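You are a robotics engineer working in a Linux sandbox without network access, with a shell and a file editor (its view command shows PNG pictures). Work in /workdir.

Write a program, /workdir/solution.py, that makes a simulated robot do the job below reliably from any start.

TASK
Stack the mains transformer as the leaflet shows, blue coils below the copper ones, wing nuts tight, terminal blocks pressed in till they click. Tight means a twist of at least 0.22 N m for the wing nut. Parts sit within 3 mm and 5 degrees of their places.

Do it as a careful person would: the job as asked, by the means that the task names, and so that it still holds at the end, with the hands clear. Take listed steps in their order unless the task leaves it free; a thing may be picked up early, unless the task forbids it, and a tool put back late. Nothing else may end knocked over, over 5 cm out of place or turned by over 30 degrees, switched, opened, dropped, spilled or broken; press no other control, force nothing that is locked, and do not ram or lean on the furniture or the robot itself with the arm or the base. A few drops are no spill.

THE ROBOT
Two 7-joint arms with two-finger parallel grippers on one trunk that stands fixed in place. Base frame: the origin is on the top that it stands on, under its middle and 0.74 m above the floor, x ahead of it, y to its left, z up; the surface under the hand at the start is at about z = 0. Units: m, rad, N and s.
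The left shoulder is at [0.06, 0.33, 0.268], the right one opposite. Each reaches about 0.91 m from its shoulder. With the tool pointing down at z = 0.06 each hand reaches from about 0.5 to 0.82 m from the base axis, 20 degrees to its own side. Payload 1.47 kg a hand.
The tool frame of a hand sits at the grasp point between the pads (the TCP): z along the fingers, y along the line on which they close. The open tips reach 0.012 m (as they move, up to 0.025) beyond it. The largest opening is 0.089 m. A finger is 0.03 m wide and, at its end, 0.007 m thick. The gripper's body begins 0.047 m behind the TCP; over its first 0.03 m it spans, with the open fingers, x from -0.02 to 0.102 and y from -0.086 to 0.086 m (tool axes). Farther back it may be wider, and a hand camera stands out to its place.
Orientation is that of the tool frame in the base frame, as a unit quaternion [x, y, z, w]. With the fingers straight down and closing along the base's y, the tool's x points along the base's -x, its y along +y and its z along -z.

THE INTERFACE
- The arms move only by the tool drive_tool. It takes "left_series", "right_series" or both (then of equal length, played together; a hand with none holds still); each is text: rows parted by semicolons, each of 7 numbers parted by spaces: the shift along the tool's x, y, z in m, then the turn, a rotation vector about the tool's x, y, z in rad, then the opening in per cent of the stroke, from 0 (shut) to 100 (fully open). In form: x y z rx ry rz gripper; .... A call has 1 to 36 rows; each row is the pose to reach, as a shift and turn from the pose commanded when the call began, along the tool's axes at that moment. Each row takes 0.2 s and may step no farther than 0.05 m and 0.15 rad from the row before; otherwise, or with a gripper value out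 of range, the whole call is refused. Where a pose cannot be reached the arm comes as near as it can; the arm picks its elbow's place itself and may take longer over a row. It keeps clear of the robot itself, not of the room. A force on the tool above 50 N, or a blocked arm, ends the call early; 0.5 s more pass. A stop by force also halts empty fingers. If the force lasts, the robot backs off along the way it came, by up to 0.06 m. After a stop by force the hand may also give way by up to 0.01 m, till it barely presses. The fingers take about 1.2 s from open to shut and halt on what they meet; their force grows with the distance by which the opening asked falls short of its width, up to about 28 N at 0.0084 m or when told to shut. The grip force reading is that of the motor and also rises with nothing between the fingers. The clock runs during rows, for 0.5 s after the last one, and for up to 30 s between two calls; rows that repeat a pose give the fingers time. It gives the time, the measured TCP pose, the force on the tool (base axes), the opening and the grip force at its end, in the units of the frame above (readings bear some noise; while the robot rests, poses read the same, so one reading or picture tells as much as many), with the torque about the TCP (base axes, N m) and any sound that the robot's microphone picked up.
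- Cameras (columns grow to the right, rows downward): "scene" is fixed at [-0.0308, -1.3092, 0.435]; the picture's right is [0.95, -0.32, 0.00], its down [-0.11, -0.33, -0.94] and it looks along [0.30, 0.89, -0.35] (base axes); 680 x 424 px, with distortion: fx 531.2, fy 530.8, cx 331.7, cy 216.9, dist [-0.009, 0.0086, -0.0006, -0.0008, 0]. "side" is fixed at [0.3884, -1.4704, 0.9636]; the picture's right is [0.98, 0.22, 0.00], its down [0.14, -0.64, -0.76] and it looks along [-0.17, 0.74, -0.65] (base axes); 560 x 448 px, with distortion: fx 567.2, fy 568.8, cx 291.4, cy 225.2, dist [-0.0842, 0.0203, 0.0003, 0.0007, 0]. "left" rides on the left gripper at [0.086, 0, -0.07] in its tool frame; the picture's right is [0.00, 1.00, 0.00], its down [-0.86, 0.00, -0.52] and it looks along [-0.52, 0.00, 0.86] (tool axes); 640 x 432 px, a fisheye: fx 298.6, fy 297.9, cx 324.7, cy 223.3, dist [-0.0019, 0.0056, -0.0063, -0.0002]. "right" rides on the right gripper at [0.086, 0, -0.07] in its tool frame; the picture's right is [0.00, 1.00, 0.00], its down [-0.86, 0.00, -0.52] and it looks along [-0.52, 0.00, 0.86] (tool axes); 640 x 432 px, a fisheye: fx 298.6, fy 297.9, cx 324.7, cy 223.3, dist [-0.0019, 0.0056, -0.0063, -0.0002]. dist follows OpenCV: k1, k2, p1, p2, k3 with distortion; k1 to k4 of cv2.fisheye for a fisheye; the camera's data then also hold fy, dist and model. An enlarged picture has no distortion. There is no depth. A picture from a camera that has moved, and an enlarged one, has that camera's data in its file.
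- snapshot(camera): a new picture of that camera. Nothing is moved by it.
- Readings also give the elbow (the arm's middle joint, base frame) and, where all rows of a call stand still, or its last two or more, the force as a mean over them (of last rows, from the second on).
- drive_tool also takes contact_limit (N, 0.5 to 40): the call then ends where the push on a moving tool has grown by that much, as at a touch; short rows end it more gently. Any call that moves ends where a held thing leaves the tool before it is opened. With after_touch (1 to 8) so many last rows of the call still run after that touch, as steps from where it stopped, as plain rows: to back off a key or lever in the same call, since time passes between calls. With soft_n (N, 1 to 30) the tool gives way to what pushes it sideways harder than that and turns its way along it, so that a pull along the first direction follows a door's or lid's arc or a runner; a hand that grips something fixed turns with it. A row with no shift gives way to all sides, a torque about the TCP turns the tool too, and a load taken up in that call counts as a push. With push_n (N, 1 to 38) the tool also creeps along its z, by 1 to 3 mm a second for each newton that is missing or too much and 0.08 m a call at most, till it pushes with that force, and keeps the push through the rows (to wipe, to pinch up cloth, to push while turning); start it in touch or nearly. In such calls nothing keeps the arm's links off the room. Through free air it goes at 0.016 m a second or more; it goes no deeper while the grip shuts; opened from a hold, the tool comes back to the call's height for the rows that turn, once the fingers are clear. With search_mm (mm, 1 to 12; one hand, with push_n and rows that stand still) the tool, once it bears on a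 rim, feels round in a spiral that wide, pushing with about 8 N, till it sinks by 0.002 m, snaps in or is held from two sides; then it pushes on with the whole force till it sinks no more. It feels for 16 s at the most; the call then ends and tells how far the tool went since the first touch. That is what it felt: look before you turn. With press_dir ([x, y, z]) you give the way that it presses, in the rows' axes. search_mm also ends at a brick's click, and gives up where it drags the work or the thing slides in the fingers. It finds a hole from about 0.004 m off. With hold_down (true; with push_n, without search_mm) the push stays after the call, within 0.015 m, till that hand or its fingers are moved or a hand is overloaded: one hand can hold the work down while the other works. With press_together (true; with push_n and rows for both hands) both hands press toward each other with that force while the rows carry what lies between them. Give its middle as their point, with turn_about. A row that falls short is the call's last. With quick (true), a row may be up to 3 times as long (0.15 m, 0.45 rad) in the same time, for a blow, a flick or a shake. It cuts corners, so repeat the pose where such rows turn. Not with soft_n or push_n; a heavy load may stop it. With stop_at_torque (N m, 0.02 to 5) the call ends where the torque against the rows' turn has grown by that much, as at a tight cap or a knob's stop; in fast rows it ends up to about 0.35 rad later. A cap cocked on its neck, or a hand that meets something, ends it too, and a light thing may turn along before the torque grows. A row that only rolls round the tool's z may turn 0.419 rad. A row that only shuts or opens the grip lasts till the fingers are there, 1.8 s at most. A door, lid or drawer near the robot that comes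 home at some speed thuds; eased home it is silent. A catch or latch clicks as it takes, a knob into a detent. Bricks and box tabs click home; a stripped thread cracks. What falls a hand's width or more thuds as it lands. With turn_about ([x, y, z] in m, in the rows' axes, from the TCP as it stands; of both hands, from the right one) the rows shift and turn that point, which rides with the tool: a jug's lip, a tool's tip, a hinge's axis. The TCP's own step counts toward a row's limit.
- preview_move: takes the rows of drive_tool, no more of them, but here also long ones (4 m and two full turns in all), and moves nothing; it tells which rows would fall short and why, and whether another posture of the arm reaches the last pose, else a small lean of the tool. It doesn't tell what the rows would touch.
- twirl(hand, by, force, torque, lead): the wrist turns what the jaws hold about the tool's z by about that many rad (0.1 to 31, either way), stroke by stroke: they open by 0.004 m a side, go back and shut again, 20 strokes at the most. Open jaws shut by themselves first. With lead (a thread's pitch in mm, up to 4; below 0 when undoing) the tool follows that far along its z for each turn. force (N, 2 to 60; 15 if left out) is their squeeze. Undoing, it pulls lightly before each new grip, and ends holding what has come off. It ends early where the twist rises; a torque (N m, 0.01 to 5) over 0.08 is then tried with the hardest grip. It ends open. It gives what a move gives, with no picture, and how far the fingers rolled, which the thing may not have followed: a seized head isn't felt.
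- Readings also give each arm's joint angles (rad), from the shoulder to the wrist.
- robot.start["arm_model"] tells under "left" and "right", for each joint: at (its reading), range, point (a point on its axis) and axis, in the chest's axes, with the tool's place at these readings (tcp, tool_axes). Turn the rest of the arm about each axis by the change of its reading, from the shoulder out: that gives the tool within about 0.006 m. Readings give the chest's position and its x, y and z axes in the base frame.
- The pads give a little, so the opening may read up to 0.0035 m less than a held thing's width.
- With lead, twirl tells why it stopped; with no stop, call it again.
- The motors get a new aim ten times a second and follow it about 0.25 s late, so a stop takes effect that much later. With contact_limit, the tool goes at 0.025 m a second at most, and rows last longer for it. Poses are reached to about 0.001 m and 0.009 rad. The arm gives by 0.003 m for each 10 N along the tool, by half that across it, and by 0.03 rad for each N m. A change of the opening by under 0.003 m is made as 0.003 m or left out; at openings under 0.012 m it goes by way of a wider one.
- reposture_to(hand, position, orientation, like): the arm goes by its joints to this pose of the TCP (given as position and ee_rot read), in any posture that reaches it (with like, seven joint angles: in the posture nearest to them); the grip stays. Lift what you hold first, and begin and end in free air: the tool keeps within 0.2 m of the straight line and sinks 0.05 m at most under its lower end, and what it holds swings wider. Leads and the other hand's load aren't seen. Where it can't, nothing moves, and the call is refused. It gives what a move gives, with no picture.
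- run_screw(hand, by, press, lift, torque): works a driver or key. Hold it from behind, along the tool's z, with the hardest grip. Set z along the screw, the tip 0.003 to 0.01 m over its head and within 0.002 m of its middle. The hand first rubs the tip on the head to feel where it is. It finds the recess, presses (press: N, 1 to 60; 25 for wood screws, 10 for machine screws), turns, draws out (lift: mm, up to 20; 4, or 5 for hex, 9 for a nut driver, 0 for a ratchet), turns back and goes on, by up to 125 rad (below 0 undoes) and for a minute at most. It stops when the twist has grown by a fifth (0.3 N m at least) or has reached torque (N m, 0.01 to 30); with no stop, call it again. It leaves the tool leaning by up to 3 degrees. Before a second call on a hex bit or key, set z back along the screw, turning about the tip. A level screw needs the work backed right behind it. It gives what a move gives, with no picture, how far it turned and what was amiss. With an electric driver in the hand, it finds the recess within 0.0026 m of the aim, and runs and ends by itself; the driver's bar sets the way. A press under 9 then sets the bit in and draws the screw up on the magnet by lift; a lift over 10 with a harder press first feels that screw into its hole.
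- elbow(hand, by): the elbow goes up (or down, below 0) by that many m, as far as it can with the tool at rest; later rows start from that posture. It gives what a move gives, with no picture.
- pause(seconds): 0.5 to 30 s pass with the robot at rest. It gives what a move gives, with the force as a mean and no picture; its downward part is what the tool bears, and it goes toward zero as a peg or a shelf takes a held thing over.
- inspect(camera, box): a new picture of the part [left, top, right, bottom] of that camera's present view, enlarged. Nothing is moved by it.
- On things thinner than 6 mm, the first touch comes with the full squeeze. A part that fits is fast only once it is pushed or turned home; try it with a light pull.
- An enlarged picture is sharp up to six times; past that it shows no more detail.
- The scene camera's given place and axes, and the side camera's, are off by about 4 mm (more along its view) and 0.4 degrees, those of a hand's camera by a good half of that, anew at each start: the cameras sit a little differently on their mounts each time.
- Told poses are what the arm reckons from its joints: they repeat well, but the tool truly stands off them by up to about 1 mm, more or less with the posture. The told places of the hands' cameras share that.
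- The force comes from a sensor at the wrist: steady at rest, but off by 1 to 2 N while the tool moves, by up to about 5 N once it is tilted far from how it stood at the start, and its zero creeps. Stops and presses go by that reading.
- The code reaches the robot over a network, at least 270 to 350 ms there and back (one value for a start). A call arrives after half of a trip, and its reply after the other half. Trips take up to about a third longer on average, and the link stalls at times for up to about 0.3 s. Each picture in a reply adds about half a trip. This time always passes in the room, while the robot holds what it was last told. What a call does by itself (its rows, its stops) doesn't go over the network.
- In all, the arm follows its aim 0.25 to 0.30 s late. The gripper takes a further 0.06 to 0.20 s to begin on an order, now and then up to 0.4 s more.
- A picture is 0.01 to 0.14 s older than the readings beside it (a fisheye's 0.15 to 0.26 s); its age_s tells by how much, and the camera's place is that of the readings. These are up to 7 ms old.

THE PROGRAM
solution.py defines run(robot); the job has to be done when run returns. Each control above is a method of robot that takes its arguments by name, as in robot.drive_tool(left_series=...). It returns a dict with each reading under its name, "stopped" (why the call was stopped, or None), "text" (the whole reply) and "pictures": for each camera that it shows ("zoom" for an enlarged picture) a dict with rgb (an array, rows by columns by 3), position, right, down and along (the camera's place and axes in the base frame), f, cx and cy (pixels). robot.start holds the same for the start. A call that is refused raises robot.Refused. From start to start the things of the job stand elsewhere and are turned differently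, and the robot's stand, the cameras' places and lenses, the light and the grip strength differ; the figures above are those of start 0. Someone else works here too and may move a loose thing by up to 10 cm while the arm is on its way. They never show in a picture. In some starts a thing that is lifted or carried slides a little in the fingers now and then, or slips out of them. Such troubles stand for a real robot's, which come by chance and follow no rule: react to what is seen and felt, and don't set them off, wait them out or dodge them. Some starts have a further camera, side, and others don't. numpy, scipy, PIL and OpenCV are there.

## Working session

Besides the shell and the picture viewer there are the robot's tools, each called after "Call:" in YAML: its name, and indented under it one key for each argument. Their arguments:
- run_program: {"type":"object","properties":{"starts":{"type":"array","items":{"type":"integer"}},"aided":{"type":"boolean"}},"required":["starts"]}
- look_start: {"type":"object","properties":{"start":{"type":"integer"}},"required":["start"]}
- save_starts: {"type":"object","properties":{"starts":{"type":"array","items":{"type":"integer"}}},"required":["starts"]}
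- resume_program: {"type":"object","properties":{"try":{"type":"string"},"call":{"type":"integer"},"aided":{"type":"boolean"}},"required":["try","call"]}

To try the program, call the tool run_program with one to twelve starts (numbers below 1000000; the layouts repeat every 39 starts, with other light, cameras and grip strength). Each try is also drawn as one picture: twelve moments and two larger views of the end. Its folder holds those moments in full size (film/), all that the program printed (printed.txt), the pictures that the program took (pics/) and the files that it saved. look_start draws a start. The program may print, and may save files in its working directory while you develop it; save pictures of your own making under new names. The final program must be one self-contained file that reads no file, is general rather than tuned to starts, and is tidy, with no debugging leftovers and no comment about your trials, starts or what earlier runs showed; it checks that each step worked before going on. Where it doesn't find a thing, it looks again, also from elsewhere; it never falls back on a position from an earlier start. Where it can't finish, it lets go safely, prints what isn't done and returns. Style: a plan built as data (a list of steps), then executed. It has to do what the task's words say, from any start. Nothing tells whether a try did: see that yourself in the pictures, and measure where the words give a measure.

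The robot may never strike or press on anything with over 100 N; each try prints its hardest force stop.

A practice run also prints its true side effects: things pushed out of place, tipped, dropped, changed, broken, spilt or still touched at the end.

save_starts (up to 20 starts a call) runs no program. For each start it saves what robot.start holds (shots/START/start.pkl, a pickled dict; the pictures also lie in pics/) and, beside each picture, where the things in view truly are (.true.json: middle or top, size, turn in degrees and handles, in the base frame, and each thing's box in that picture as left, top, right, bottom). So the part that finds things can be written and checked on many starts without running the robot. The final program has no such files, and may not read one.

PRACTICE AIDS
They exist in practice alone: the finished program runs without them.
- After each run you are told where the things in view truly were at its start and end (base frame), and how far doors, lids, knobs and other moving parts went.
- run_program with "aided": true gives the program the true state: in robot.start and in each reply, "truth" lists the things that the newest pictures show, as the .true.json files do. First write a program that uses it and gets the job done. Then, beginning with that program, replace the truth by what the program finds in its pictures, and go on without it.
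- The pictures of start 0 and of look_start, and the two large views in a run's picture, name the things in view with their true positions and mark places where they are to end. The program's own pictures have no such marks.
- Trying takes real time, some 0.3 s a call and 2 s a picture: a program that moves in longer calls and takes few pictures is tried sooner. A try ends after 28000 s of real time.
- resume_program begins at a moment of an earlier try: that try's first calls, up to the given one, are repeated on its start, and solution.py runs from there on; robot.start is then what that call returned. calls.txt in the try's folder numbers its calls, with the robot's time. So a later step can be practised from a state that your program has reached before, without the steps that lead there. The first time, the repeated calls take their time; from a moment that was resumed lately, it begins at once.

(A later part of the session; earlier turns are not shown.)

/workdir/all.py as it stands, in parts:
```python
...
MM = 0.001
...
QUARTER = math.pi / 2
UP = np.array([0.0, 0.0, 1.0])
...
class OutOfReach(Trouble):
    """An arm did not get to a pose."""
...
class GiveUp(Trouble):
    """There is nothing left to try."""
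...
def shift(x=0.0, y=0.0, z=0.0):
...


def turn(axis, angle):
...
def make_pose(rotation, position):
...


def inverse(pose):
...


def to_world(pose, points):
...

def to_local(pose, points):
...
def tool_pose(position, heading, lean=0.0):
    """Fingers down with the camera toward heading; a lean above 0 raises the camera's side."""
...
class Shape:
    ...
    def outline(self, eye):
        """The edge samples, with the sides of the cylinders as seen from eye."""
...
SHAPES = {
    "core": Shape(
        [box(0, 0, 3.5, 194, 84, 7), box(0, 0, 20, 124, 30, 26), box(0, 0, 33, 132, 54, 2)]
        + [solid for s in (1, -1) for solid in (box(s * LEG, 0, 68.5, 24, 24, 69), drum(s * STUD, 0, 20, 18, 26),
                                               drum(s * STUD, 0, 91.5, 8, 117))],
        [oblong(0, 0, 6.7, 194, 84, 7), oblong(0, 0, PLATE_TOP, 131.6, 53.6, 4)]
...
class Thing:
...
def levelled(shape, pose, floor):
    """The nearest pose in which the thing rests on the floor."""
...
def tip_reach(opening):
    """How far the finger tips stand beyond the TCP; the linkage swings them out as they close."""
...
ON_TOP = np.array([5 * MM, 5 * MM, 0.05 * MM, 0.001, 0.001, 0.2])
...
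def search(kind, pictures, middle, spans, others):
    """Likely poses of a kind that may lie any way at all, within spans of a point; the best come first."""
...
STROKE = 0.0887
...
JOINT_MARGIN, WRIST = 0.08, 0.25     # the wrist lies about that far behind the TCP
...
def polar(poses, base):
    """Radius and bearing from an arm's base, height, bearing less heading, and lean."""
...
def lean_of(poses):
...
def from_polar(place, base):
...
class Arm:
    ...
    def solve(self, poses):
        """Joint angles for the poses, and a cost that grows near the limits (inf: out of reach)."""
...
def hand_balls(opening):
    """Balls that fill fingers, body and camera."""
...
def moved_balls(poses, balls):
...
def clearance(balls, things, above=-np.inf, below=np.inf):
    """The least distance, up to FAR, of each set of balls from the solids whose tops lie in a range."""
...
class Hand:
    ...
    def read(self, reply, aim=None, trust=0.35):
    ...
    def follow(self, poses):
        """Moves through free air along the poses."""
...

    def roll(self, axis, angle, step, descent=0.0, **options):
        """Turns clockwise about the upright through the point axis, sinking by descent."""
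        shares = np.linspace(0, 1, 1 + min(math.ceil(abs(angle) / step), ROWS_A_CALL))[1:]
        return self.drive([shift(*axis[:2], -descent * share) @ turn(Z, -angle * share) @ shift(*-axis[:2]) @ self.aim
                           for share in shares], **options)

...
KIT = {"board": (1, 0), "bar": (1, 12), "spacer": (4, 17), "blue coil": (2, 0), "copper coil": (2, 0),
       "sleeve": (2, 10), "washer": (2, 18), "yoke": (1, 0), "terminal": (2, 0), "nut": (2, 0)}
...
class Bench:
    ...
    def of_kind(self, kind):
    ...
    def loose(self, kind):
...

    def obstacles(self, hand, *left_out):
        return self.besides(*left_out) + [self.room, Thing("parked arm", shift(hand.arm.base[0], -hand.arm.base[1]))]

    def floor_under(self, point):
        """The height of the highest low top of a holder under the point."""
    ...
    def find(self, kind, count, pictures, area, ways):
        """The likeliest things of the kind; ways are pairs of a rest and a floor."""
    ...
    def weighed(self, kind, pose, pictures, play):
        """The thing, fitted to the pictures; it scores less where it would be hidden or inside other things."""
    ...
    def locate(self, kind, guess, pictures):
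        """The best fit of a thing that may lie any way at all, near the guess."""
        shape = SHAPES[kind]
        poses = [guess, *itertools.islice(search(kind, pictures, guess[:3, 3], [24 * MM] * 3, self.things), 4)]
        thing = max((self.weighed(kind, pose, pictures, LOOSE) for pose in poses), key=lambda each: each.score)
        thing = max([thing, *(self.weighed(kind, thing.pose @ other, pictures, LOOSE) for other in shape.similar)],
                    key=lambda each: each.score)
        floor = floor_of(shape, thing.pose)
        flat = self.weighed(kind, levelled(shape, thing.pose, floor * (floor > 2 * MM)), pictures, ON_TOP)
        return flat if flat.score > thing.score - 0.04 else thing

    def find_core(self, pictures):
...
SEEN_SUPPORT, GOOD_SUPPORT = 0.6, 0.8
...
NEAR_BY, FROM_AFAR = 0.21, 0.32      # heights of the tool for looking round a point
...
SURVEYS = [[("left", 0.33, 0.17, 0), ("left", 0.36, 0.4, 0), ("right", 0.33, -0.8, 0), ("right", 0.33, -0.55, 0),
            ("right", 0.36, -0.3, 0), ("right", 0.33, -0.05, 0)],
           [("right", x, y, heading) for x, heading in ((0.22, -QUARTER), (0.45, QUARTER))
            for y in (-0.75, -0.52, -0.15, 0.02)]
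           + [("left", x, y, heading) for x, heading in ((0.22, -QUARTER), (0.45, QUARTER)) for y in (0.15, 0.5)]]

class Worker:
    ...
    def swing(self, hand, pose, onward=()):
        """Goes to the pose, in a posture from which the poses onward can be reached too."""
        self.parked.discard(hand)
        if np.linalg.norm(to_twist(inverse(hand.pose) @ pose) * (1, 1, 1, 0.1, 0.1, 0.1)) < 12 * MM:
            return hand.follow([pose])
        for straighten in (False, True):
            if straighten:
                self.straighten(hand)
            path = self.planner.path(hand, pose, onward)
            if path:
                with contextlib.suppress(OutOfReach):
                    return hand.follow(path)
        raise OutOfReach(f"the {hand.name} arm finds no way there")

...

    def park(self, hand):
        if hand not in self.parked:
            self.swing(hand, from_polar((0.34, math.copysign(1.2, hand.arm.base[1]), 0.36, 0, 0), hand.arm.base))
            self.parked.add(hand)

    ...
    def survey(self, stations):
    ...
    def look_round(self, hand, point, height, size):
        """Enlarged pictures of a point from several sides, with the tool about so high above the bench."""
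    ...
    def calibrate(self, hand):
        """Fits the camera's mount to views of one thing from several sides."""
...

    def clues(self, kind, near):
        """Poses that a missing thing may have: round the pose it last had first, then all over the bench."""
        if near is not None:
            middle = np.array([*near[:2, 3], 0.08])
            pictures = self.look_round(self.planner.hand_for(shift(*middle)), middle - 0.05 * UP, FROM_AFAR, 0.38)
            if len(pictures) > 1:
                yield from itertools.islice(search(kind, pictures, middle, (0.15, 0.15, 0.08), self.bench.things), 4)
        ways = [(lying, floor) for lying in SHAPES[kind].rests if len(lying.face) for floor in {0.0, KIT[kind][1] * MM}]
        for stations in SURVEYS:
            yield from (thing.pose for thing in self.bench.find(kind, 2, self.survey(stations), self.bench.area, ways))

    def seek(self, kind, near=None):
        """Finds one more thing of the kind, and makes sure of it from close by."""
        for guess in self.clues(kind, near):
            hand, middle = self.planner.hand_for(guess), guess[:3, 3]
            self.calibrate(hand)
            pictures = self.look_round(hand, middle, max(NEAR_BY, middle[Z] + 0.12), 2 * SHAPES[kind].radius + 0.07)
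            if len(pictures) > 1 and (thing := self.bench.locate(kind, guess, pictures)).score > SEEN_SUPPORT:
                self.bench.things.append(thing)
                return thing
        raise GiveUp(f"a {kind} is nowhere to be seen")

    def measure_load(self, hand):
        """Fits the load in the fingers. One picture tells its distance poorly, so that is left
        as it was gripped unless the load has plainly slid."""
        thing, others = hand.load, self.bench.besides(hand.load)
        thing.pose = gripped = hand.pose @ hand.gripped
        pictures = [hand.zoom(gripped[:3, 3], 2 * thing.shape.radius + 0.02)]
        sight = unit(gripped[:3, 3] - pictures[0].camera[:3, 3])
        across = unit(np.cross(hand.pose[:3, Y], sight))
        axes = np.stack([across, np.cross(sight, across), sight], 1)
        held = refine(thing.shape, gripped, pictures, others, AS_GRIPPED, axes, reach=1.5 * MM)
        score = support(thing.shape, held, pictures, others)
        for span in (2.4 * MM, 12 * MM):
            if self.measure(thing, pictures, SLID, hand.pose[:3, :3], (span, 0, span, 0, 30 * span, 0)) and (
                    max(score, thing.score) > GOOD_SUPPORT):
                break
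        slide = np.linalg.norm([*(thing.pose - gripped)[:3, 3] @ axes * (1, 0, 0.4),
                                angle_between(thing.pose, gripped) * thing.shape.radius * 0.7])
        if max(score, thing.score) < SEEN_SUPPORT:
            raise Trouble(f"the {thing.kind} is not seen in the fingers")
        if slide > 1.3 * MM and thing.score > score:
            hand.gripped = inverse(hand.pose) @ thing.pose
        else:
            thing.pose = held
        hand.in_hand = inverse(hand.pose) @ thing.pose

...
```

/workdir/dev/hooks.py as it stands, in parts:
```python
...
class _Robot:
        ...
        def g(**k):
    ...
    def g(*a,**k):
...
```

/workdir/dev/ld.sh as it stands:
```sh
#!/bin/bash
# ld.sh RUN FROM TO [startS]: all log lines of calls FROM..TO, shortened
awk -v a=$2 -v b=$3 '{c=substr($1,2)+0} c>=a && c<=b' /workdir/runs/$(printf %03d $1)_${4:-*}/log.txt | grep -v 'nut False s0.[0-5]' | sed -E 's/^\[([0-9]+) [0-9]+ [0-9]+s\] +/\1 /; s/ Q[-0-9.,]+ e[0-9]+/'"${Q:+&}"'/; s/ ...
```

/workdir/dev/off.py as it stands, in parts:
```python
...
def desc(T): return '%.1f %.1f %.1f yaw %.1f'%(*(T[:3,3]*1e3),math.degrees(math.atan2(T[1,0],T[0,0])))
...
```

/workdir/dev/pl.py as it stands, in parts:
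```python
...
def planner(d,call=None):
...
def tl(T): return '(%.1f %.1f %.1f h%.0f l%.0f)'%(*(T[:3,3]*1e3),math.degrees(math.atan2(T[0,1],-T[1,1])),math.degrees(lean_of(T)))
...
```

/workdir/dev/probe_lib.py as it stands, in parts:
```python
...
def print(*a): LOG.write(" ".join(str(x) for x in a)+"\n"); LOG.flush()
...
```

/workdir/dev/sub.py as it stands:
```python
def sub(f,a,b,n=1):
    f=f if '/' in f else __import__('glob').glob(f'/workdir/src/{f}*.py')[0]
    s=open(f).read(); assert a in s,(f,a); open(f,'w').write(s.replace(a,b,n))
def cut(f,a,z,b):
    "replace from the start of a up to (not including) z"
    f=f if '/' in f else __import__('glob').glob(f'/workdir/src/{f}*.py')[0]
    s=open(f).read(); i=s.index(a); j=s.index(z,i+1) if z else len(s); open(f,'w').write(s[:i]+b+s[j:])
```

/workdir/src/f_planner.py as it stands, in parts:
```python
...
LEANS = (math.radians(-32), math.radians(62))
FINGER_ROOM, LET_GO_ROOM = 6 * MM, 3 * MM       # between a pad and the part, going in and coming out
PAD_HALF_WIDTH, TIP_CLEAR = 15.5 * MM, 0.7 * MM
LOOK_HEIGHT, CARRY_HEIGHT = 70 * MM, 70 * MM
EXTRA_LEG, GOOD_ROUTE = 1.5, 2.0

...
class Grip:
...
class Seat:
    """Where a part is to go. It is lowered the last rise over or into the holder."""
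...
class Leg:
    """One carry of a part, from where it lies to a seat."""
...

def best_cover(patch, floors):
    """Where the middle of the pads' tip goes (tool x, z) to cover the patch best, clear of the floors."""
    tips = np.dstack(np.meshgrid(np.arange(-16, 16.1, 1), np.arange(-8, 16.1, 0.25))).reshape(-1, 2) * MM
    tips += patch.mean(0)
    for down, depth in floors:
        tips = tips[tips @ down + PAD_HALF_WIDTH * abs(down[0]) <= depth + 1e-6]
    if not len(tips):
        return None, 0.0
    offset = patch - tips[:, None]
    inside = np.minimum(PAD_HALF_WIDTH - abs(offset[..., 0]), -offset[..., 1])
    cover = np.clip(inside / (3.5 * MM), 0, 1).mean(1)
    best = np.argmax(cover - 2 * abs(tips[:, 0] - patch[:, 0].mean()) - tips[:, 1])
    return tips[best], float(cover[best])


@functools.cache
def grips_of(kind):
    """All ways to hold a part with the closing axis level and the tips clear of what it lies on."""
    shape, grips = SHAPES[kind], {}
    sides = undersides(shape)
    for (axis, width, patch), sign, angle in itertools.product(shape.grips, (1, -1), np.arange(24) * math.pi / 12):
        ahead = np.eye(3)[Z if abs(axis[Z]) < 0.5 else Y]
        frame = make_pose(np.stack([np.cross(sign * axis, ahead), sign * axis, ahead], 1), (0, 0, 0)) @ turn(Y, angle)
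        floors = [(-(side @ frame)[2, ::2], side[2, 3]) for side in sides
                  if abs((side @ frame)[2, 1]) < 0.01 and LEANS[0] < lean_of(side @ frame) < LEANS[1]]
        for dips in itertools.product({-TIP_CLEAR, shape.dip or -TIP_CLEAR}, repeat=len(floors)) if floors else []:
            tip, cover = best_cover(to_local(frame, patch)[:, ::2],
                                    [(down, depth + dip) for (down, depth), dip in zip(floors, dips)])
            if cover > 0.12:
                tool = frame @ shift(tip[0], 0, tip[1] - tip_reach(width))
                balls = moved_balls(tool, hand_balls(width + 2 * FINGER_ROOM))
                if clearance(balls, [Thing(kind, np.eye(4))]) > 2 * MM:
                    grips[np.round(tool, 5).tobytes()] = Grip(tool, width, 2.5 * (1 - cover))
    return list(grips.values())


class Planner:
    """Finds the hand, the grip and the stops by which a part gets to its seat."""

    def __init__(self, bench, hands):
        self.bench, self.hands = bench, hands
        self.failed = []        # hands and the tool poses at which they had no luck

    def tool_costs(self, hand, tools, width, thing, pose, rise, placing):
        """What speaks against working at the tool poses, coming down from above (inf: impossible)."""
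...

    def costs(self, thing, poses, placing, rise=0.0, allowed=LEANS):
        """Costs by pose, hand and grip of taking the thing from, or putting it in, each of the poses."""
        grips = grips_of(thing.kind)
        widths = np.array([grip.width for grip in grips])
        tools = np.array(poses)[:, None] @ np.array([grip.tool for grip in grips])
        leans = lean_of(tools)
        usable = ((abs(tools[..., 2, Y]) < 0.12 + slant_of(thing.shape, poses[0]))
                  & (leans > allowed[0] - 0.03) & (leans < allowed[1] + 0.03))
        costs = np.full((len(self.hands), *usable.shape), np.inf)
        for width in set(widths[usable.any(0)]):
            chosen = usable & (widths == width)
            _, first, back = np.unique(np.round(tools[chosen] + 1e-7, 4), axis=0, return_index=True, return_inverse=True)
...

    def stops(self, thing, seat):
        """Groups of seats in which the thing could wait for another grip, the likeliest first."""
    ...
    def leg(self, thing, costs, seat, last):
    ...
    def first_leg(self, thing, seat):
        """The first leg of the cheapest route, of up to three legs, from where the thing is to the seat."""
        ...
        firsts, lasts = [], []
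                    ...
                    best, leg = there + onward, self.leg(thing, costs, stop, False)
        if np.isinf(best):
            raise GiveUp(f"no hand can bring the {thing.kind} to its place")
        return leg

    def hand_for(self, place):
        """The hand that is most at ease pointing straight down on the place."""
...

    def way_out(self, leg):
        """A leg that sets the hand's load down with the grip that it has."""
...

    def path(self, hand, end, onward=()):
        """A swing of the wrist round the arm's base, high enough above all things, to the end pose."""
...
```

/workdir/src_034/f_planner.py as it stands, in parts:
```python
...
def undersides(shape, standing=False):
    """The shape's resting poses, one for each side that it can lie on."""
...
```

View /workdir/pics/m1.png

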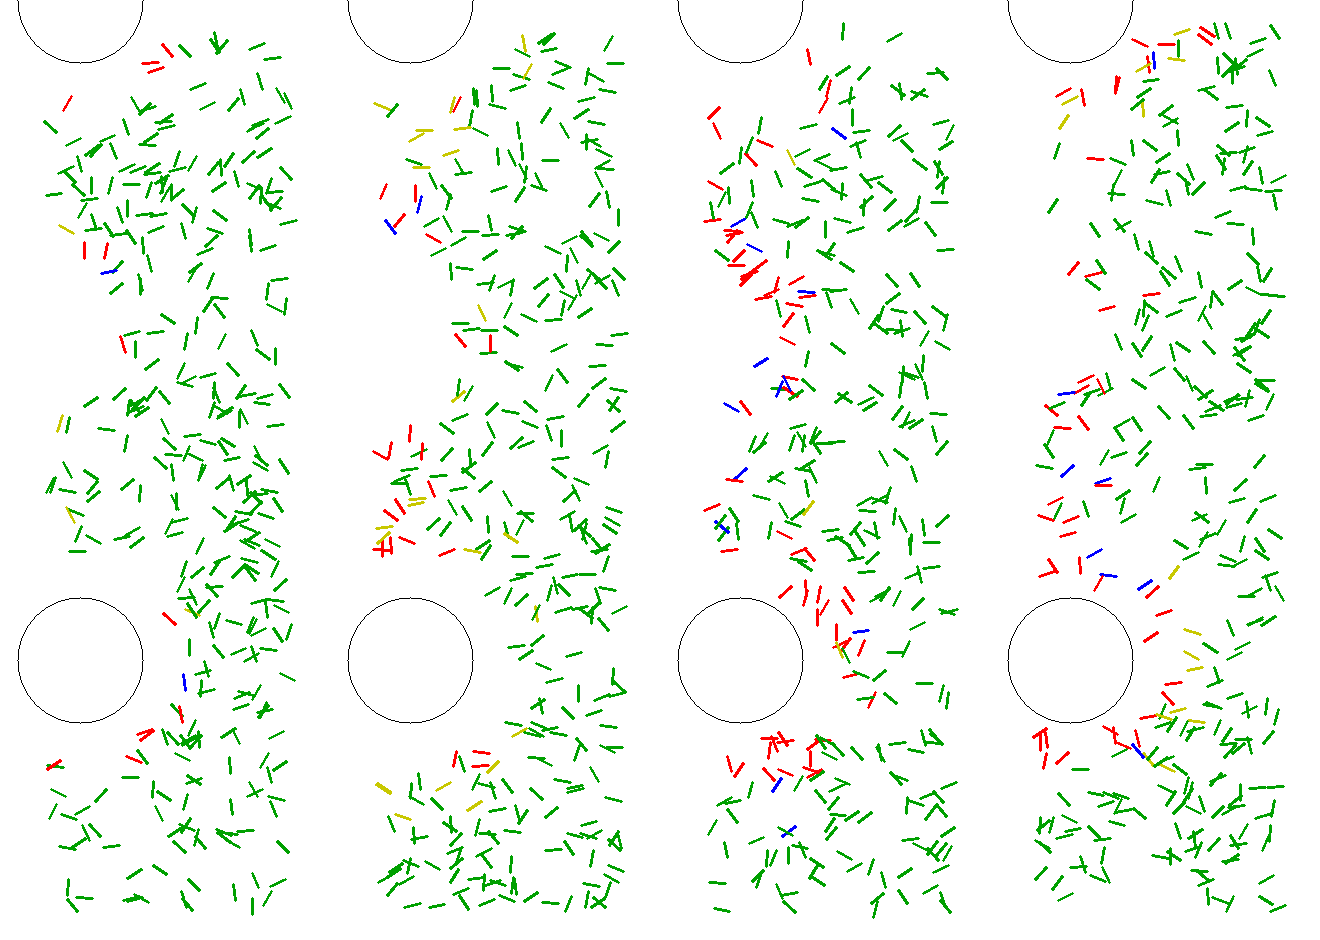

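```bash
cd /workdir && W=140 dev/ld.sh 35 739 792 start7 | grep -v preview; W=140 dev/ld.sh 35 822 836 start7 | grep -v preview
```

```text
739 . l 2  (467.6 -58.1 213.2 h-41 l1) op 47.7 g0 F [-0.7, 0.0, 0.8] Tz 0.01  
739 LEG nut (345.0 -508.2 8.0 y-120.0 t0.0) right w39 (340.6 -505.7 27.3 h-30 l0) -> (455.7 -176.1 27.3 h30 l-0) stop 21.2s
741 . l 36  (223.1 642.8 356.5 h63 l0) op 47.7 g0 F [-0.6, -0.5, 0.5] Tz 0.02  
742 . l 4  (184.0 647.8 360.4 h69 l-0) op 47.7 g0 F [-0.5, -0.2, 0.5] Tz 0.01  
744 . r 11  (340.5 -505.4 96.9 h-30 l0) op 51.1 g0 F [-0.7, 0.9, 0.2] Tz 0.03  
745 measure#100 nut True s0.93 (344.1 -508.4 8.0 y-119.8 t0.0) moved [-0.88 -0.19 -0.  ] 0.2deg
745 measure#101 nut True s0.60 (344.0 -508.5 8.0 y-119.0 t18.3) moved [-0.97 -0.32  0.  ] 1.0deg
746 . r 2  (340.1 -505.7 72.0 h-30 l0) op 51.1 g0 F [-0.9, 0.8, 0.4] Tz 0.03  
747 . r 15 {'cl': 3} (339.5 -505.8 31.6 h-30 l0) op 51.1 g0 F [-0.7, 0.8, 0.1] Tz 0.03  
748 . r 6 {'cl': 2} (339.2 -505.7 27.2 h-30 l0) op 51.1 g0 F [-0.7, 0.7, 0.2] Tz 0.03  
749 . r 2  (339.2 -505.8 27.5 h-30 l0) op 38.9 g28 F [-0.7, 0.8, 0.5] Tz 0.03  
750 . r 2  (340.0 -505.9 68.0 h-30 l0) op 38.9 g27 F [-0.7, 0.8, -0.1] Tz 0.03  
750 > put
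752 . r 18  (455.1 -176.3 39.0 h30 l0) op 38.9 g27 F [-0.8, 0.8, 0.0] Tz 0.04  
753 measure#103 nut True s0.96 (459.9 -173.8 19.7 y-59.9 t0.2) moved [ 0.01 -0.28  0.18] 0.2deg
753 LOAD nut held [-0.15  0.25 -0.15] [-0.06 -0.11  0.04]
754 . r 15 {'cl': 3} (455.6 -176.5 27.6 h30 l0) op 38.9 g27 F [-0.7, 0.7, 0.2] Tz 0.03 stop 15 (right)
755 . r 3 {'cl': 3} (455.6 -176.4 27.6 h30 l-0) op 38.9 g27 F [-0.9, 0.8, 0.6] Tz 0.03 stop 3 (right)
756 . r 2  (455.7 -176.4 27.5 h30 l0) op 44.4 g0 F [-0.7, 0.8, 0.2] Tz 0.03  
757 . r 2  (455.1 -176.4 62.3 h30 l0) op 44.4 g0 F [-0.6, 1.0, -0.2] Tz 0.03  
758 . r 2  (455.3 -176.5 62.2 h30 l-0) op 63.6 g0 F [-0.8, 0.9, -0.1] Tz 0.03  
759 measure#106 nut True s0.89 (462.0 -175.8 8.0 y-60.0 t18.3) moved [ 1.96 -2.23  0.  ] 0.0deg
759 LEG nut (462.0 -175.8 8.0 y-60.0 t18.3) left w38 (462.8 -175.4 28.4 h-150 l-15) -> (298.6 -70.8 155.5 h-61 l75) last 16.5s
761 . r 26  (181.7 -646.5 359.6 h-69 l0) op 63.3 g0 F [-0.5, 0.9, 0.0] Tz 0.01  
762 > straighten
763 . l 2  (184.2 647.8 360.3 h69 l-0) op 47.7 g0 F [-1.0, -0.2, 0.4] Tz 0.01  
764 . l 2  (184.1 648.8 360.5 h69 l-0) op 47.7 g0 F [-1.1, -0.3, 0.5] Tz 0.01  
765 . repos l  {'hand': 'left'} (185.1 649.6 399.7 h68 l0) op 47.7 g0 F [-0.9, -0.2, 0.7] Tz 0.01  
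766 TROUBLE in swing : the left arm finds no way there
766 LEG nut (462.0 -175.8 8.0 y-60.0 t18.3) left w38 (448.8 -183.4 29.7 h-150 l-30) -> (330.2 -88.9 171.6 h179 l60) last 14.9s
768 . l 36  (491.6 114.9 247.6 h-166 l29) op 47.7 g0 F [-0.5, 0.0, 0.6] Tz 0.02  
769 . l 8  (413.4 -45.0 218.4 h179 l60) op 47.7 g0 F [-0.8, -0.3, 0.7] Tz -0.03  
772 . l 10  (329.7 -134.4 216.6 h179 l60) op 47.7 g0 F [-0.6, 0.2, 0.8] Tz 0.03  
773 measure#107 core True s0.92 (387.9 -74.0 -0.4 y11.4 t0.1) moved [-0.32 -0.78 -0.43] 0.5deg
775 . l 24  (448.9 -183.6 100.0 h-150 l-30) op 50.3 g0 F [-1.1, 0.1, 0.6] Tz -0.05  
776 measure#108 nut True s0.83 (461.4 -176.0 8.0 y-60.4 t18.3) moved [-0.59 -0.17  0.01] 0.4deg
777 . l 2  (448.1 -182.7 73.8 h-150 l-30) op 50.3 g0 F [-1.0, -0.1, 0.7] Tz -0.03  
778 . l 15 {'cl': 3} (448.0 -183.0 33.6 h-150 l-30) op 50.3 g0 F [-0.8, 0.1, 0.9] Tz -0.03  
779 . l 17 {'cl': 2} (448.1 -183.8 27.2 h-150 l-30) op 50.7 g0 F [-1.0, 0.1, 1.0] Tz -0.02 stop 16 (left)
780 . l 2  (446.8 -184.8 30.5 h-150 l-30) op 10.7 g28 F [-4.1, 1.8, 7.1] Tz 0.07  
781 . l 2  (446.8 -184.2 31.2 h-150 l-30) op 49.2 g0 F [-0.9, 0.0, 0.7] Tz -0.03  
782 . l 3  (448.5 -183.3 100.2 h-151 l-30) op 49.2 g0 F [-1.0, 0.1, 0.8] Tz -0.04  
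782 TROUBLE in take : the fingers did not close on the nut
782 LEG nut (461.4 -176.0 8.0 y-60.4 t18.3) left w38 (457.0 -178.5 25.2 h-150 l-0) -> (317.3 -75.2 160.9 h-120 l90) last 11.8s
784 . l 26  (349.0 69.0 204.8 h-120 l90) op 49.2 g0 F [-0.8, 0.1, 1.5] Tz 0.12  
787 . l 6  (426.9 21.9 205.9 h-120 l90) op 49.2 g0 F [-0.9, -0.2, 1.4] Tz 0.13  
788 measure#111 core True s0.86 (387.7 -74.3 -0.2 y11.5 t0.0) moved [-0.18 -0.22 -0.23] 0.2deg
790 . l 19  (456.6 -178.7 95.7 h-150 l-0) op 49.2 g0 F [-0.7, 0.2, 0.7] Tz 0.01  
791 TROUBLE in take : the nut is not where it was
791 > seek
824 . r 7  (353.2 6.3 206.5 h-90 l90) op 63.6 g0 F [-0.5, 0.3, 0.1] Tz 0.09  
825 measure#117 core True s0.85 (388.0 -73.8 -0.2 y11.2 t0.1) moved [ 0.33  0.46 -0.25] 0.3deg
827 . r 20  (470.4 -186.3 97.4 h-125 l-0) op 49.6 g0 F [-0.4, 1.0, 0.5] Tz 0.02  
828 measure#118 nut True s0.87 (472.9 -182.2 9.1 y-35.3 t18.6) moved [ 0.29 -0.73 -0.  ] 0.0deg
829 . r 2  (469.6 -186.5 70.8 h-126 l-0) op 49.2 g0 F [-0.2, 0.9, 0.4] Tz 0.02  
830 . r 15 {'cl': 3} (470.1 -186.0 29.5 h-125 l-0) op 49.2 g0 F [-0.2, 1.0, 0.3] Tz 0.02  
831 . r 5 {'cl': 2} (470.2 -186.0 26.0 h-125 l-0) op 49.2 g0 F [-0.1, 1.0, 0.4] Tz 0.03  
832 . r 2  (474.7 -186.7 31.9 h-125 l-1) op 15.2 g28 F [2.0, -1.1, 8.7] Tz 0.03  
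833 . r 2  (473.9 -186.3 31.9 h-125 l-0) op 49.2 g0 F [-0.3, 0.9, 0.4] Tz 0.03  
834 . r 3  (470.5 -186.4 95.9 h-125 l-0) op 49.2 g0 F [-0.4, 0.9, 0.2] Tz 0.02  
834 TROUBLE in take : the fingers did not close on the nut
834 LEG nut (472.9 -182.2 9.1 y-35.3 t18.6) left w38 (470.1 -186.4 26.2 h-125 l-0) -> (317.4 -75.0 161.1 h-120 l90) last 15.3s
836 . r 26  (182.8 -646.8 360.5 h-69 l0) op 49.2 g0 F [-0.1, 0.8, 0.3] Tz 0.02  
```

```bash
cd /workdir && W=190 dev/ld.sh 35 404 424 start6 | cut -c1-190; echo; W=190 dev/ld.sh 35 112 124 start8; echo; W=190 dev/ld.sh 35 328 343 start7
```

```text
404 . r 5 {'cl': 3} (290.7 -307.7 134.9 h11 l0) op 14.5 g28 F [0.1, -1.0, 0.3] Tz 0.01 stop 5 (right)
405 . r 2  (290.7 -307.7 134.8 h11 l0) op 21.1 g0 F [0.1, -0.9, -0.2] Tz 0.01  
406 . r 5  (289.3 -308.2 286.7 h11 l0) op 21.1 g0 F [-0.1, -0.9, -0.1] Tz 0.0  
407 . r 2  (289.4 -308.2 286.7 h11 l0) op 39.3 g0 F [-0.1, -0.9, -0.1] Tz 0.02  
408 measure#58 sleeve True s1.12 (290.1 -307.8 79.3 y55.5 t0.2) moved [ 0.15 -0.16  0.  ] 0.2deg
408 LEG bar (216.1 -241.5 16.0 y81.6 t0.0) left w30 (216.9 -236.7 38.2 h-98 l15) -> (364.4 -293.5 152.8 h11 l15) last 1.5s
410 . r 18  (183.5 -647.2 358.4 h-69 l-0) op 39.3 g0 F [0.3, -0.9, -0.2] Tz 0.01  
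411 preview: left hand would fall short: row 29, 30 ( ... left hand would fall short: row 29, 30 (row 29: the arm is stretched; short by 0.2 m and 0.087 rad; another posture of the arm reach
412 preview: left hand would fall short: row 29, 30 ( ... left hand would fall short: row 29, 30 (row 29: the arm is stretched; short by 0.149 m and 0.052 rad; another posture of the arm rea
413 preview: left hand would fall short: row 21, 22,  ... hand would fall short: row 21, 22, 25, 26, 27, 28, 29, 30 (row 21: the arm is stretched; short by 0.039 m and 0.017 rad; another pos
414 preview: left hand would fall short: row 29, 30 ( ... left hand would fall short: row 29, 30 (row 29: the arm is stretched; short by 0.112 m and 0.052 rad; another posture of the arm rea
415 preview: left hand would fall short: row 29, 30 ( ... left hand would fall short: row 29, 30 (row 29: the arm is stretched; short by 0.071 m and 0.035 rad; another posture of the arm rea
415 > straighten
416 . l 2  (184.3 646.1 360.8 h69 l-0) op 74.2 g0 F [1.8, 0.3, -0.3] Tz -0.01  
417 . l 2  (184.3 646.1 360.8 h69 l-0) op 74.2 g0 F [1.9, 0.0, -0.2] Tz -0.01  
418 . repos l  {'hand': 'left'} (184.2 647.2 400.0 h68 l0) op 74.2 g0 F [1.9, 0.1, -0.6] Tz -0.02  
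419 preview: left hand would fall short: row 29, 30 ( ... left hand would fall short: row 29, 30 (row 29: the arm is stretched; short by 0.205 m and 0.087 rad; another posture of the arm rea
420 preview: left hand would fall short: row 29, 30 ( ... left hand would fall short: row 29, 30 (row 29: the arm is stretched; short by 0.151 m and 0.07 rad; another posture of the arm reac
421 preview: left hand would fall short: row 21, 22,  ... and would fall short: row 21, 22, 24, 25, 26, 27, 28, 29, 30 (row 21: the arm is stretched; short by 0.01 m and 0.0 rad; another pos
422 preview: left hand would fall short: row 29, 30 ( ... left hand would fall short: row 29, 30 (row 29: the arm is stretched; short by 0.113 m and 0.052 rad; another posture of the arm rea
423 preview: left hand would fall short: row 29, 30 ( ... left hand would fall short: row 29, 30 (row 29: the arm is stretched; short by 0.073 m and 0.035 rad; another posture of the arm rea
423 TROUBLE in swing : the left arm finds no way there
423 LEG bar (216.1 -241.5 16.0 y81.6 t0.0) left w30 (216.9 -236.7 38.2 h82 l-15) -> (364.4 -293.5 152.8 h-169 l-15) last 1.7s

112 . r 8 {'cl': 3} (420.6 134.3 58.2 h66 l-0) op 50.0 g27 F [-0.7, 0.5, 0.8] Tz 0.01 stop 8 (right)
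113 . r 4 {'cl': 3} (420.6 134.6 58.2 h66 l0) op 50.0 g27 F [-0.6, 0.6, 0.4] Tz 0.01 stop 4 (right)
114 . r 2  (420.5 134.6 58.2 h66 l0) op 56.2 g0 F [-0.9, 0.1, -0.1] Tz 0.0  
115 . r 4  (420.2 133.8 162.5 h66 l0) op 56.2 g0 F [-1.2, 0.4, -0.4] Tz 0.0  
116 . r 2  (420.1 133.9 162.2 h66 l0) op 74.4 g0 F [-1.1, 0.4, -0.3] Tz 0.0  
117 measure#5 spacer True s1.02 (420.5 133.6 36.4 y65.7 t0.1) moved [ 0.23 -0.38  0.01] 0.3deg
117 LEG spacer (187.3 285.5 20.0 y82.6 t0.0) right w50 (204.2 283.3 42.7 h173 l45) -> (373.8 71.5 59.0 h-24 l45) last 3.3s
119 . r 28  (277.7 65.1 202.9 h-24 l45) op 74.4 g0 F [-0.6, 0.0, -0.2] Tz -0.04  
120 > straighten
121 . r 2  (278.1 64.9 239.6 h-24 l45) op 74.4 g0 F [-1.0, 0.2, -0.5] Tz -0.04  
122 . r 5  (193.6 76.3 359.1 h-24 l45) op 74.4 g0 F [-0.3, 0.3, -0.5] Tz -0.08  
123 . repos r  {'hand': 'right'} (109.1 87.2 399.5 h83 l0) op 74.4 g0 F [-0.8, 0.0, -0.3] Tz 0.0  
123 TROUBLE in swing : the right arm finds no way there
123 LEG spacer (187.3 285.5 20.0 y82.6 t0.0) left w50 (198.2 284.1 43.2 h-7 l-30) -> (511.1 419.8 26.2 h-0 l-30) stop 4.0s

328 measure#41 copper coil True s1.08 (199.8 -193.5 14.0 y150.4 t0.0) moved [-0.23  0.14  0.01] 0.4deg
328 LEG copper coil (199.8 -193.5 14.0 y150.4 t0.0) left w50 (199.8 -193.5 23.6 h-30 l0) -> (350.6 -82.0 96.7 h12 l-0) last 0.2s
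330 . r 29  (182.8 -647.0 360.7 h-69 l-0) op 74.7 g0 F [-0.6, 0.5, 0.5] Tz 0.04  
332 . l 36  (430.6 -22.2 216.1 h19 l-0) op 73.6 g0 F [-0.6, -0.1, 0.8] Tz -0.01  
333 . l 7  (330.6 -130.3 194.4 h11 l-0) op 73.6 g0 F [-0.6, -0.3, 0.8] Tz -0.01  {'left hand out of reach, approached as far as the arm can': 'row 6 (row 6: joint 1 at its end (1 is at the s
333 > straighten
334 . l 3  (330.3 -130.4 240.8 h11 l-0) op 73.6 g0 F [-0.5, -0.1, 0.5] Tz 0.0  
335 . l 4  (301.3 -80.9 359.7 h11 l0) op 73.6 g0 F [-0.9, 0.2, 0.6] Tz 0.0  
336 . repos l  {'hand': 'left'} (273.1 -31.4 399.9 h-59 l-0) op 73.6 g0 F [-0.4, 0.0, 0.6] Tz 0.01  
338 . l 14  (330.9 -133.1 190.0 h11 l0) op 73.6 g0 F [-0.7, -0.2, 0.4] Tz -0.01  
341 . l 6  (312.5 -43.5 189.5 h12 l0) op 73.6 g0 F [-0.7, -0.2, 0.3] Tz -0.01  
342 measure#42 core True s0.95 (387.9 -74.1 -0.3 y11.4 t0.2) moved [-0.    0.51 -0.27] 0.3deg
342 > straighten
343 . l 3  (312.9 -43.5 241.0 h12 l0) op 61.4 g0 F [-0.5, 0.0, 0.4] Tz 0.0  
```

```bash
cd /workdir && Q=1 W=260 dev/ld.sh 35 332 338 start7;  grep -h "^\[333 " runs/035_start7/log.txt | head -1 | cut -c150-400; grep -h "^\[41[13] " runs/035_start6/log.txt | cut -c1-400; Q=1 dev/ld.sh 35 424 450 start6 | cut -c1-150 | head -14; grep -n "preview_move" runs/035_start6/calls.txt | sed -n '/411/p' | cut -c1-300
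```

```text
332 . l 36  (430.6 -22.2 216.1 h19 l-0) op 73.6 g0 F [-0.6, -0.1, 0.8] Tz -0.01 Q2.8,-0.4,-1.9,1.9,-0.4,1.2,1.4 e53  
333 . l 7  (330.6 -130.3 194.4 h11 l-0) op 73.6 g0 F [-0.6, -0.3, 0.8] Tz -0.01 Q3.1,-0.9,-1.6,1.8,-0.9,1.4,1.8 e44  {'left hand out of reach, approached as far as the arm can': 'row 6 (row 6: joint 1 at its end (1 is at the shoulder); short by 0.005 m and 0.0
333 > straighten
334 . l 3  (330.3 -130.4 240.8 h11 l-0) op 73.6 g0 F [-0.5, -0.1, 0.5] Tz 0.0 Q3.1,-0.8,-1.6,1.7,-0.8,1.4,1.8 e47  
335 . l 4  (301.3 -80.9 359.7 h11 l0) op 73.6 g0 F [-0.9, 0.2, 0.6] Tz 0.0 Q2.9,-0.7,-1.3,1.6,-0.7,1.7,1.7 e51  
336 . repos l  {'hand': 'left'} (273.1 -31.4 399.9 h-59 l-0) op 73.6 g0 F [-0.4, 0.0, 0.6] Tz 0.01 Q1.0,-0.2,-0.0,1.7,0.0,1.6,0.0 e57  
338 . l 14  (330.9 -133.1 190.0 h11 l0) op 73.6 g0 F [-0.7, -0.2, 0.4] Tz -0.01 Q1.0,0.2,0.0,1.8,-0.0,1.0,1.2 e54  
out of reach, approached as far as the arm can': 'row 6 (row 6: joint 1 at its end (1 is at the shoulder); short by 0.005 m and 0.0 rad)'}
[411 897 630s]   preview: left hand would fall short: row 29, 30 ( ... left hand would fall short: row 29, 30 (row 29: the arm is stretched; short by 0.2 m and 0.087 rad; another posture of the arm reaches the last pose)
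[413 897 632s]   preview: left hand would fall short: row 21, 22,  ... hand would fall short: row 21, 22, 25, 26, 27, 28, 29, 30 (row 21: the arm is stretched; short by 0.039 m and 0.017 rad; another posture of the arm reaches the last pose)
425 . l 36  (566.3 135.2 277.9 h-100 l-0) op 74.2 g0 F [1.6, 0.1, -0.3] Tz -0.01 Q-0.3,0.3,0.7,1.6,-0.2,1.3,-1.2 e54  
426 . l 19  (384.5 -244.5 211.6 h-169 l-15) op 74.2 g0 F [1.6, 0.1, -0.6] Tz -0.01 Q0.7,0.8,0.8,1.2,-0.8,1.4,-1.5 e45  
429 . l 5  (364.8 -292.4 211.3 h-169 l-15) op 74.2 g0 F [1.6, 0.4, -0.5] Tz -0.01 Q0.9,0.9,0.7,0.9,-0.8,1.5,-1.5 e41  
430 measure#59 core True s0.89 (369.6 -293.1 -0.4 y10.4 t0.1) moved [-0.19 -0.48 -0.43] 0.3deg
432 . l 36  (169.7 7.1 132.4 h36 l0) op 42.2 g0 F [1.5, 0.3, -0.4] Tz -0.01 Q-0.1,-1.1,1.3,2.5,1.0,1.3,1.1 e42  
433 . l 14  (216.9 -236.6 109.4 h82 l-15) op 42.2 g0 F [1.4, 0.3, -0.5] Tz -0.06 Q-0.9,-0.8,1.9,1.9,1.2,1.0,2.0 e45  
434 measure#60 bar True s1.12 (216.4 -241.4 16.0 y81.5 t0.0) moved [0.27 0.18 0.02] 0.1deg
435 . l 2  (217.3 -235.7 83.5 h82 l-15) op 42.2 g0 F [1.4, 0.2, -0.6] Tz -0.06 Q-0.9,-0.9,2.0,1.9,1.2,0.9,1.9 e44  
436 . l 15 {'cl': 3} (216.9 -236.7 42.5 h82 l-15) op 42.2 g0 F [1.5, 0.1, -0.3] Tz -0.07 Q-1.0,-0.9,2.1,1.9,1.3,0.9,1.9 e43  
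437 . l 6 {'cl': 2} (217.2 -236.3 38.5 h82 l-15) op 42.2 g0 F [1.6, 0.3, -0.2] Tz -0.08 Q-1.0,-0.9,2.1,1.9,1.3,0.8,1.9 e43  
438 . l 2  (217.1 -236.5 38.7 h82 l-15) op 30.0 g28 F [1.3, 0.2, -0.3] Tz -0.07 Q-1.0,-0.9,2.1,1.9,1.3,0.8,1.9 e43  
439 . l 2  (216.4 -236.2 78.9 h82 l-15) op 30.0 g28 F [1.2, 0.3, -1.3] Tz -0.07 Q-0.9,-0.8,2.0,1.9,1.2,0.9,2.0 e45  
441 . l 36  (203.7 -57.7 164.5 h-118 l0) op 30.0 g28 F [1.3, 0.5, -2.1] Tz -0.01 Q0.6,-0.1,0.6,2.3,0.1,0.9,-0.9 e56  
442 . l 15  (364.4 -293.5 188.9 h-169 l-15) op 30.0 g28 F [1.6, 0.1, -1.5] Tz 0.0 Q1.0,0.9,0.5,0.9,-0.6,1.4,-1.6 e42  
411:411 899.2 s preview_move
```

```bash
cd /workdir && python3 - <<'E'
import sys; sys.path.insert(0,'dev')
from sub import *
# grips
cut('f','def best_cover','class Planner','''def best_cover(patch, floors):
    """Where the middle of the pads' tip goes (tool x, z) for both pads to cover the patch, clear of the floors."""
    tips = np.dstack(np.meshgrid(np.arange(-16, 16.1, 1), np.arange(-8, 16.1, 0.25))).reshape(-1, 2) * MM
    tips += patch[:, ::2].mean(0)
    for down, depth in floors:
        tips = tips[tips @ down + PAD_HALF_WIDTH * abs(down[0]) <= depth + 1e-6]
    if not len(tips):
        return None, 0.0
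    offset = patch[:, ::2] - tips[:, None]
    inside = np.clip(np.minimum(PAD_HALF_WIDTH - abs(offset[..., 0]), -offset[..., 1]) / (3.5 * MM), 0, 1)
    cover = np.min([inside[:, side * (patch[:, Y] - patch[:, Y].mean()) > -1 * MM].mean(1) for side in (1, -1)], 0)
    best = np.argmax(cover - 2 * abs(tips[:, 0] - patch[:, X].mean()) - tips[:, 1])
    return tips[best], float(cover[best])


@functools.cache
def grips_of(kind):
    """All ways to hold a part with the closing axis level and the tips clear of what it lies on."""
    shape, grips = SHAPES[kind], {}
    sides = undersides(shape)
    for (axis, width, patch), sign, angle in itertools.product(shape.grips, (1, -1), np.arange(24) * math.pi / 12):
        ahead = np.eye(3)[Z if abs(axis[Z]) < 0.5 else Y]
        frame = make_pose(np.stack([np.cross(sign * axis, ahead), sign * axis, ahead], 1), (0, 0, 0)) @ turn(Y, angle)
        floors = [(-(side @ frame)[2, ::2], side[2, 3]) for side in sides
                  if abs((side @ frame)[2, 1]) < 0.01 and LEANS[0] < lean_of(side @ frame) < LEANS[1]]
        for dips in itertools.product({-TIP_CLEAR, shape.dip or -TIP_CLEAR}, repeat=len(floors)) if floors else []:
            tip, cover = best_cover(to_local(frame, patch),
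                                    [(down, depth + dip) for (down, depth), dip in zip(floors, dips)])
            if cover > 0.12:
                tool = frame @ shift(tip[0], 0, tip[1] - tip_reach(width))
                if spares(kind, tool, width):
                    grips[np.round(tool, 5).tobytes()] = Grip(tool, width, 2.5 * (1 - cover))
    return list(grips.values())


def spares(kind, tool, width):
    """Whether the open hand keeps clear of the part."""
    return clearance(moved_balls(tool, hand_balls(width + 2 * FINGER_ROOM)), [Thing(kind, np.eye(4))]) > 2 * MM


def rough_grips(thing):
    """Pinches from all round on whatever lies between the pads. They serve only to move a part out of a corner."""
    grips = []
    points = to_world(thing.pose, thing.shape.outline(np.ones(3))[:, :3])
    depth = thing.pose[2, 3] - points[:, Z].min() - TIP_CLEAR
    for heading, lean in itertools.product(np.arange(24) * math.pi / 12, np.radians(np.arange(-30, 61, 15))):
        frame = tool_pose(thing.pose[:3, 3], heading, lean)
        local = to_local(frame, points)
        tip = best_cover(local[np.linalg.norm(local, axis=1) < 0.04], [(-frame[2, :3:2], depth)])[0]
        across = local[abs(local[:, X] - tip[0]) < PAD_HALF_WIDTH, Y]
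        width = round(np.ptp(across), 3)
        tool = inverse(thing.pose) @ frame @ shift(tip[0], across.min() + width / 2, tip[1] - tip_reach(width))
        if width < STROKE - 2 * FINGER_ROOM and spares(thing.kind, tool, width):
            grips.append(Grip(tool, width, 1.0))
    return grips


''')
sub('f','''    def costs(self, thing, poses, placing, rise=0.0, allowed=LEANS):
        """Costs by pose, hand and grip of taking the thing from, or putting it in, each of the poses."""
        grips = grips_of(thing.kind)
''','''    def costs(self, thing, poses, placing, rise=0.0, allowed=LEANS, grips=None):
        """Costs by pose, hand and grip of taking the thing from, or putting it in, each of the poses."""
        grips = grips or grips_of(thing.kind)
''')
sub('f','''        if np.isinf(best):
            raise GiveUp(f"no hand can bring the {thing.kind} to its place")
        return leg
''','''        if np.isinf(ends).all():
            raise GiveUp(f"no hand can reach the {thing.kind}'s place")
        if best > BAD_ROUTE and start.min() > BAD_ROUTE / 2 and (grips := rough_grips(thing)):
            with contextlib.suppress(GiveUp):
                return self.to_stop(thing, seat, grips, self.costs(thing, [thing.pose], False, grips=grips)[0])
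        if np.isinf(best):
            raise GiveUp(f"no hand can take the {thing.kind} to its place")
        return leg

    def to_stop(self, thing, seat, grips, start):
        """A leg that just sets the thing down elsewhere; start has the costs by hand and grip of holding it."""
        for group in self.stops(thing, seat) if np.isfinite(start).any() else []:
            costs = start + self.costs(thing, [stop.place for stop in group], True, group[0].rise, grips=grips)
            if np.isfinite(costs.min()):
                stop, hand, grip = np.unravel_index(costs.argmin(), costs.shape)
                return Leg(thing, self.hands[hand], grips[grip], group[stop], False)
        raise GiveUp(f"there is no way to set the {thing.kind} down elsewhere")

    def way_out(self, leg):
        """A leg that sets the hand's load down with the grip that it has."""
        start = np.array([[0 if hand is leg.hand else np.inf] for hand in self.hands])
        return self.to_stop(leg.thing, leg.seat, [leg.grip], start)
''')
s=open('src/f_planner.py').read(); i=s.rindex('    def way_out'); j=s.index('    def path'); open('src/f_planner.py','w').write(s[:i]+s[j:])
sub('f','EXTRA_LEG, GOOD_ROUTE = 1.5, 2.0','EXTRA_LEG, GOOD_ROUTE, BAD_ROUTE = 1.5, 2.0, 11.0')
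# locate
sub('e','''        flat = self.weighed(kind, levelled(shape, thing.pose, floor * (floor > 2 * MM)), pictures, ON_TOP)
        return flat if flat.score > thing.score - 0.04 else thing
''','''        flat = self.weighed(kind, levelled(shape, thing.pose, floor), pictures, ON_TOP)
        if flat.score < thing.score - 0.04:
            return thing
        known = self.floor_under(flat.pose[:3, 3])
        return replace(flat, pose=levelled(shape, flat.pose, known if abs(floor - known) < 3 * MM else floor))
''')
# seek
cut('g','    def clues','    def measure_load','''    def clues(self, kind, near):
        """Rounds of poses that a missing thing may have: near the pose it last had, then all over the bench."""
        if near is not None:
            middle = np.array([*near[:2, 3], 0.08])
            pictures = self.look_round(self.planner.hand_for(shift(*middle)), middle - 0.05 * UP, FROM_AFAR, 0.38)
            if len(pictures) > 1:
                yield itertools.islice(search(kind, pictures, middle, (0.15, 0.15, 0.08), self.bench.things), 4)
        ways = [(lying, floor) for lying in SHAPES[kind].rests if len(lying.face) for floor in {0.0, KIT[kind][1] * MM}]
        for stations in SURVEYS:
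            yield [thing.pose for thing in self.bench.find(kind, 2, self.survey(stations), self.bench.area, ways)]

    def seek(self, kind, near=None):
        """Finds one more thing of the kind, and makes sure of it from close by."""
        best = Thing(kind, near)
        for guesses in self.clues(kind, near):
            for guess in filter(self.bench.covers, guesses):
                hand, middle = self.planner.hand_for(guess), guess[:3, 3]
                self.calibrate(hand)
                pictures = self.look_round(hand, middle, max(NEAR_BY, middle[Z] + 0.12), 2 * best.shape.radius + 0.07)
                if len(pictures) > 1:
                    best = max(best, self.bench.locate(kind, guess, pictures), key=lambda each: each.score)
                if best.score > GOOD_SUPPORT:
                    break
            if best.score > SEEN_SUPPORT:
                self.bench.things.append(best)
                return best
        raise GiveUp(f"a {kind} is nowhere to be seen")

''')
sub('e','''    def obstacles(self''','''    def covers(self, pose):
        return (pose[:2, 3] > self.area[:2]).all() and (pose[:2, 3] < self.area[2:]).all()

    def obstacles(self''')
sub('g','''((0.22, -QUARTER), (0.45, QUARTER))
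            for y in (-0.75, -0.52, -0.15, 0.02)]''','''((0.22, -QUARTER), (0.42, QUARTER))
            for y in (-0.68, -0.48, -0.15, 0.02)]''')
sub('g','((0.22, -QUARTER), (0.45, QUARTER)) for y in (0.15, 0.5)','((0.22, -QUARTER), (0.42, QUARTER)) for y in (0.15, 0.5)')
# posture
cut('g','        for straighten in (False, True):','    def park','''        hand.lift_elbow()
        for straighten in (False, True):
            if straighten:
                self.straighten(hand, pose)
            path = self.planner.path(hand, pose, onward)
            if path:
                with contextlib.suppress(OutOfReach):
                    return hand.follow(path)
        raise OutOfReach(f"the {hand.name} arm finds no way there")

    def straighten(self, hand, goal):
        """Rises, and goes by the joints to a plain posture high up on the way to the goal."""
        first, last = polar(np.array([hand.pose, goal]) @ shift(z=-WRIST), hand.arm.base)
        hops = np.linspace(first, last, 2 + int(abs(last - first)[1] / 1.1))
        plain = np.array([from_polar((np.clip(radius, 0.32, 0.42), bearing, 0.4, 0, 0), hand.arm.base)
                          for radius, bearing in hops[:, :2]])
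        plain[-1] = plain[-1] @ turn(Z, np.clip(last[3], -2.4, 2.4))
        for height in (0.24, 0.36):
            with contextlib.suppress(OutOfReach):
                hand.follow([shift(*(plain[0] - hand.aim)[:2, 3] * (height > 0.3) / 2, max(height - hand.aim[2, 3], 0))
                             @ hand.aim])
        for pose, joints in zip(plain, hand.arm.solve(plain)[0]) if hand.pose[2, 3] > 0.25 else []:
            with contextlib.suppress(self.robot.Refused):
                hand.read(self.robot.reposture_to(hand=hand.name, position=pose[:3, 3].tolist(), like=joints.tolist(),
                                                  orientation=Rotation.from_matrix(pose[:3, :3]).as_quat().tolist()))

''')
sub('d','''    def roll(self''','''    def lift_elbow(self):
        """Long moves let the elbow drift to one side, where the joints soon reach their stops."""
        if abs(self.joints[2]) > 0.7:
            with contextlib.suppress(self.robot.Refused):
                self.read(self.robot.elbow(hand=self.name, by=0.2), self.aim, 0.0)

    def roll(self''')
E
cat > /tmp/a.py <<'E'
exec(open('/workdir/dev/pl.py').read())
for k in KIT:
    if SHAPES[k].grips: print(k,len(grips_of(k)),sorted({round(g.cost,1) for g in grips_of(k)}))
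p,st=planner('035_start8',415)
y=p.bench.of_kind('yoke')[0];core=p.bench.of_kind('core')[0]
l=p.first_leg(y,Seat(shift(0,0,.115),core,0));print(l.hand.name,tl(l.start),tl(l.end),l.last)
h=p.hands[0];T=from_polar((.4,.3,.4,0,0),h.arm.base);print(polar(T@turn(Z,1.),h.arm.base))
for call in(739,766):
    p,st=planner('035_start7',call);core=p.bench.of_kind('core')[0];y=p.bench.loose('nut')[0]
    l=p.first_leg(y,Seat(shift(-.081,0,.1563),core,.0042,(LEANS[0],QUARTER)));print(l.hand.name,tl(l.start),tl(l.end),l.last,l.grip.cost,desc(l.seat.place))
E
python3 /tmp/a.py
```

```text
bar 56 [0.2, 0.9, 1.2, 1.8, 1.9, 2.1, 2.2]
spacer 80 [0.4, 1.1, 1.6, 2.0, 2.1]
blue coil 96 [0.0, 0.1, 0.2, 0.3, 0.6, 0.8, 0.9]
copper coil 96 [0.0, 0.1, 0.2, 0.3, 0.6, 0.8, 0.9]
sleeve 864 [0.0, 0.4, 0.7, 1.0, 1.3]
washer 384 [0.1, 0.6, 1.1, 1.2, 1.9]
yoke 96 [0.0, 0.1, 0.5, 0.9, 1.1]
terminal 218 [0.0, 0.1, 0.2, 0.3, 0.4, 0.5, 0.6, 0.7, 0.8, 0.9, 1.0, 1.1, 1.2, 1.3, 1.4, 1.5, 1.6, 1.7, 1.8, 2.0, 2.1]
nut 242 [0.0, 0.1, 0.4, 0.7, 0.8, 1.2, 1.5, 1.6, 2.0, 2.1, 2.2]
right (95.7 170.6 29.1 h-111 l-15) (407.4 102.2 132.5 h66 l-15) True
[0.4 0.3 0.4 1.  0. ]
right (340.6 -505.7 27.3 h-30 l0) (455.7 -176.1 27.3 h30 l-0) False 0.0 460.0 -173.6 8.0 yaw -60.0
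left (462.8 -175.4 28.4 h-150 l-15) (298.6 -70.8 155.5 h-61 l75) True 1.970178722790509 308.5 -88.6 156.4 yaw 10.9
```

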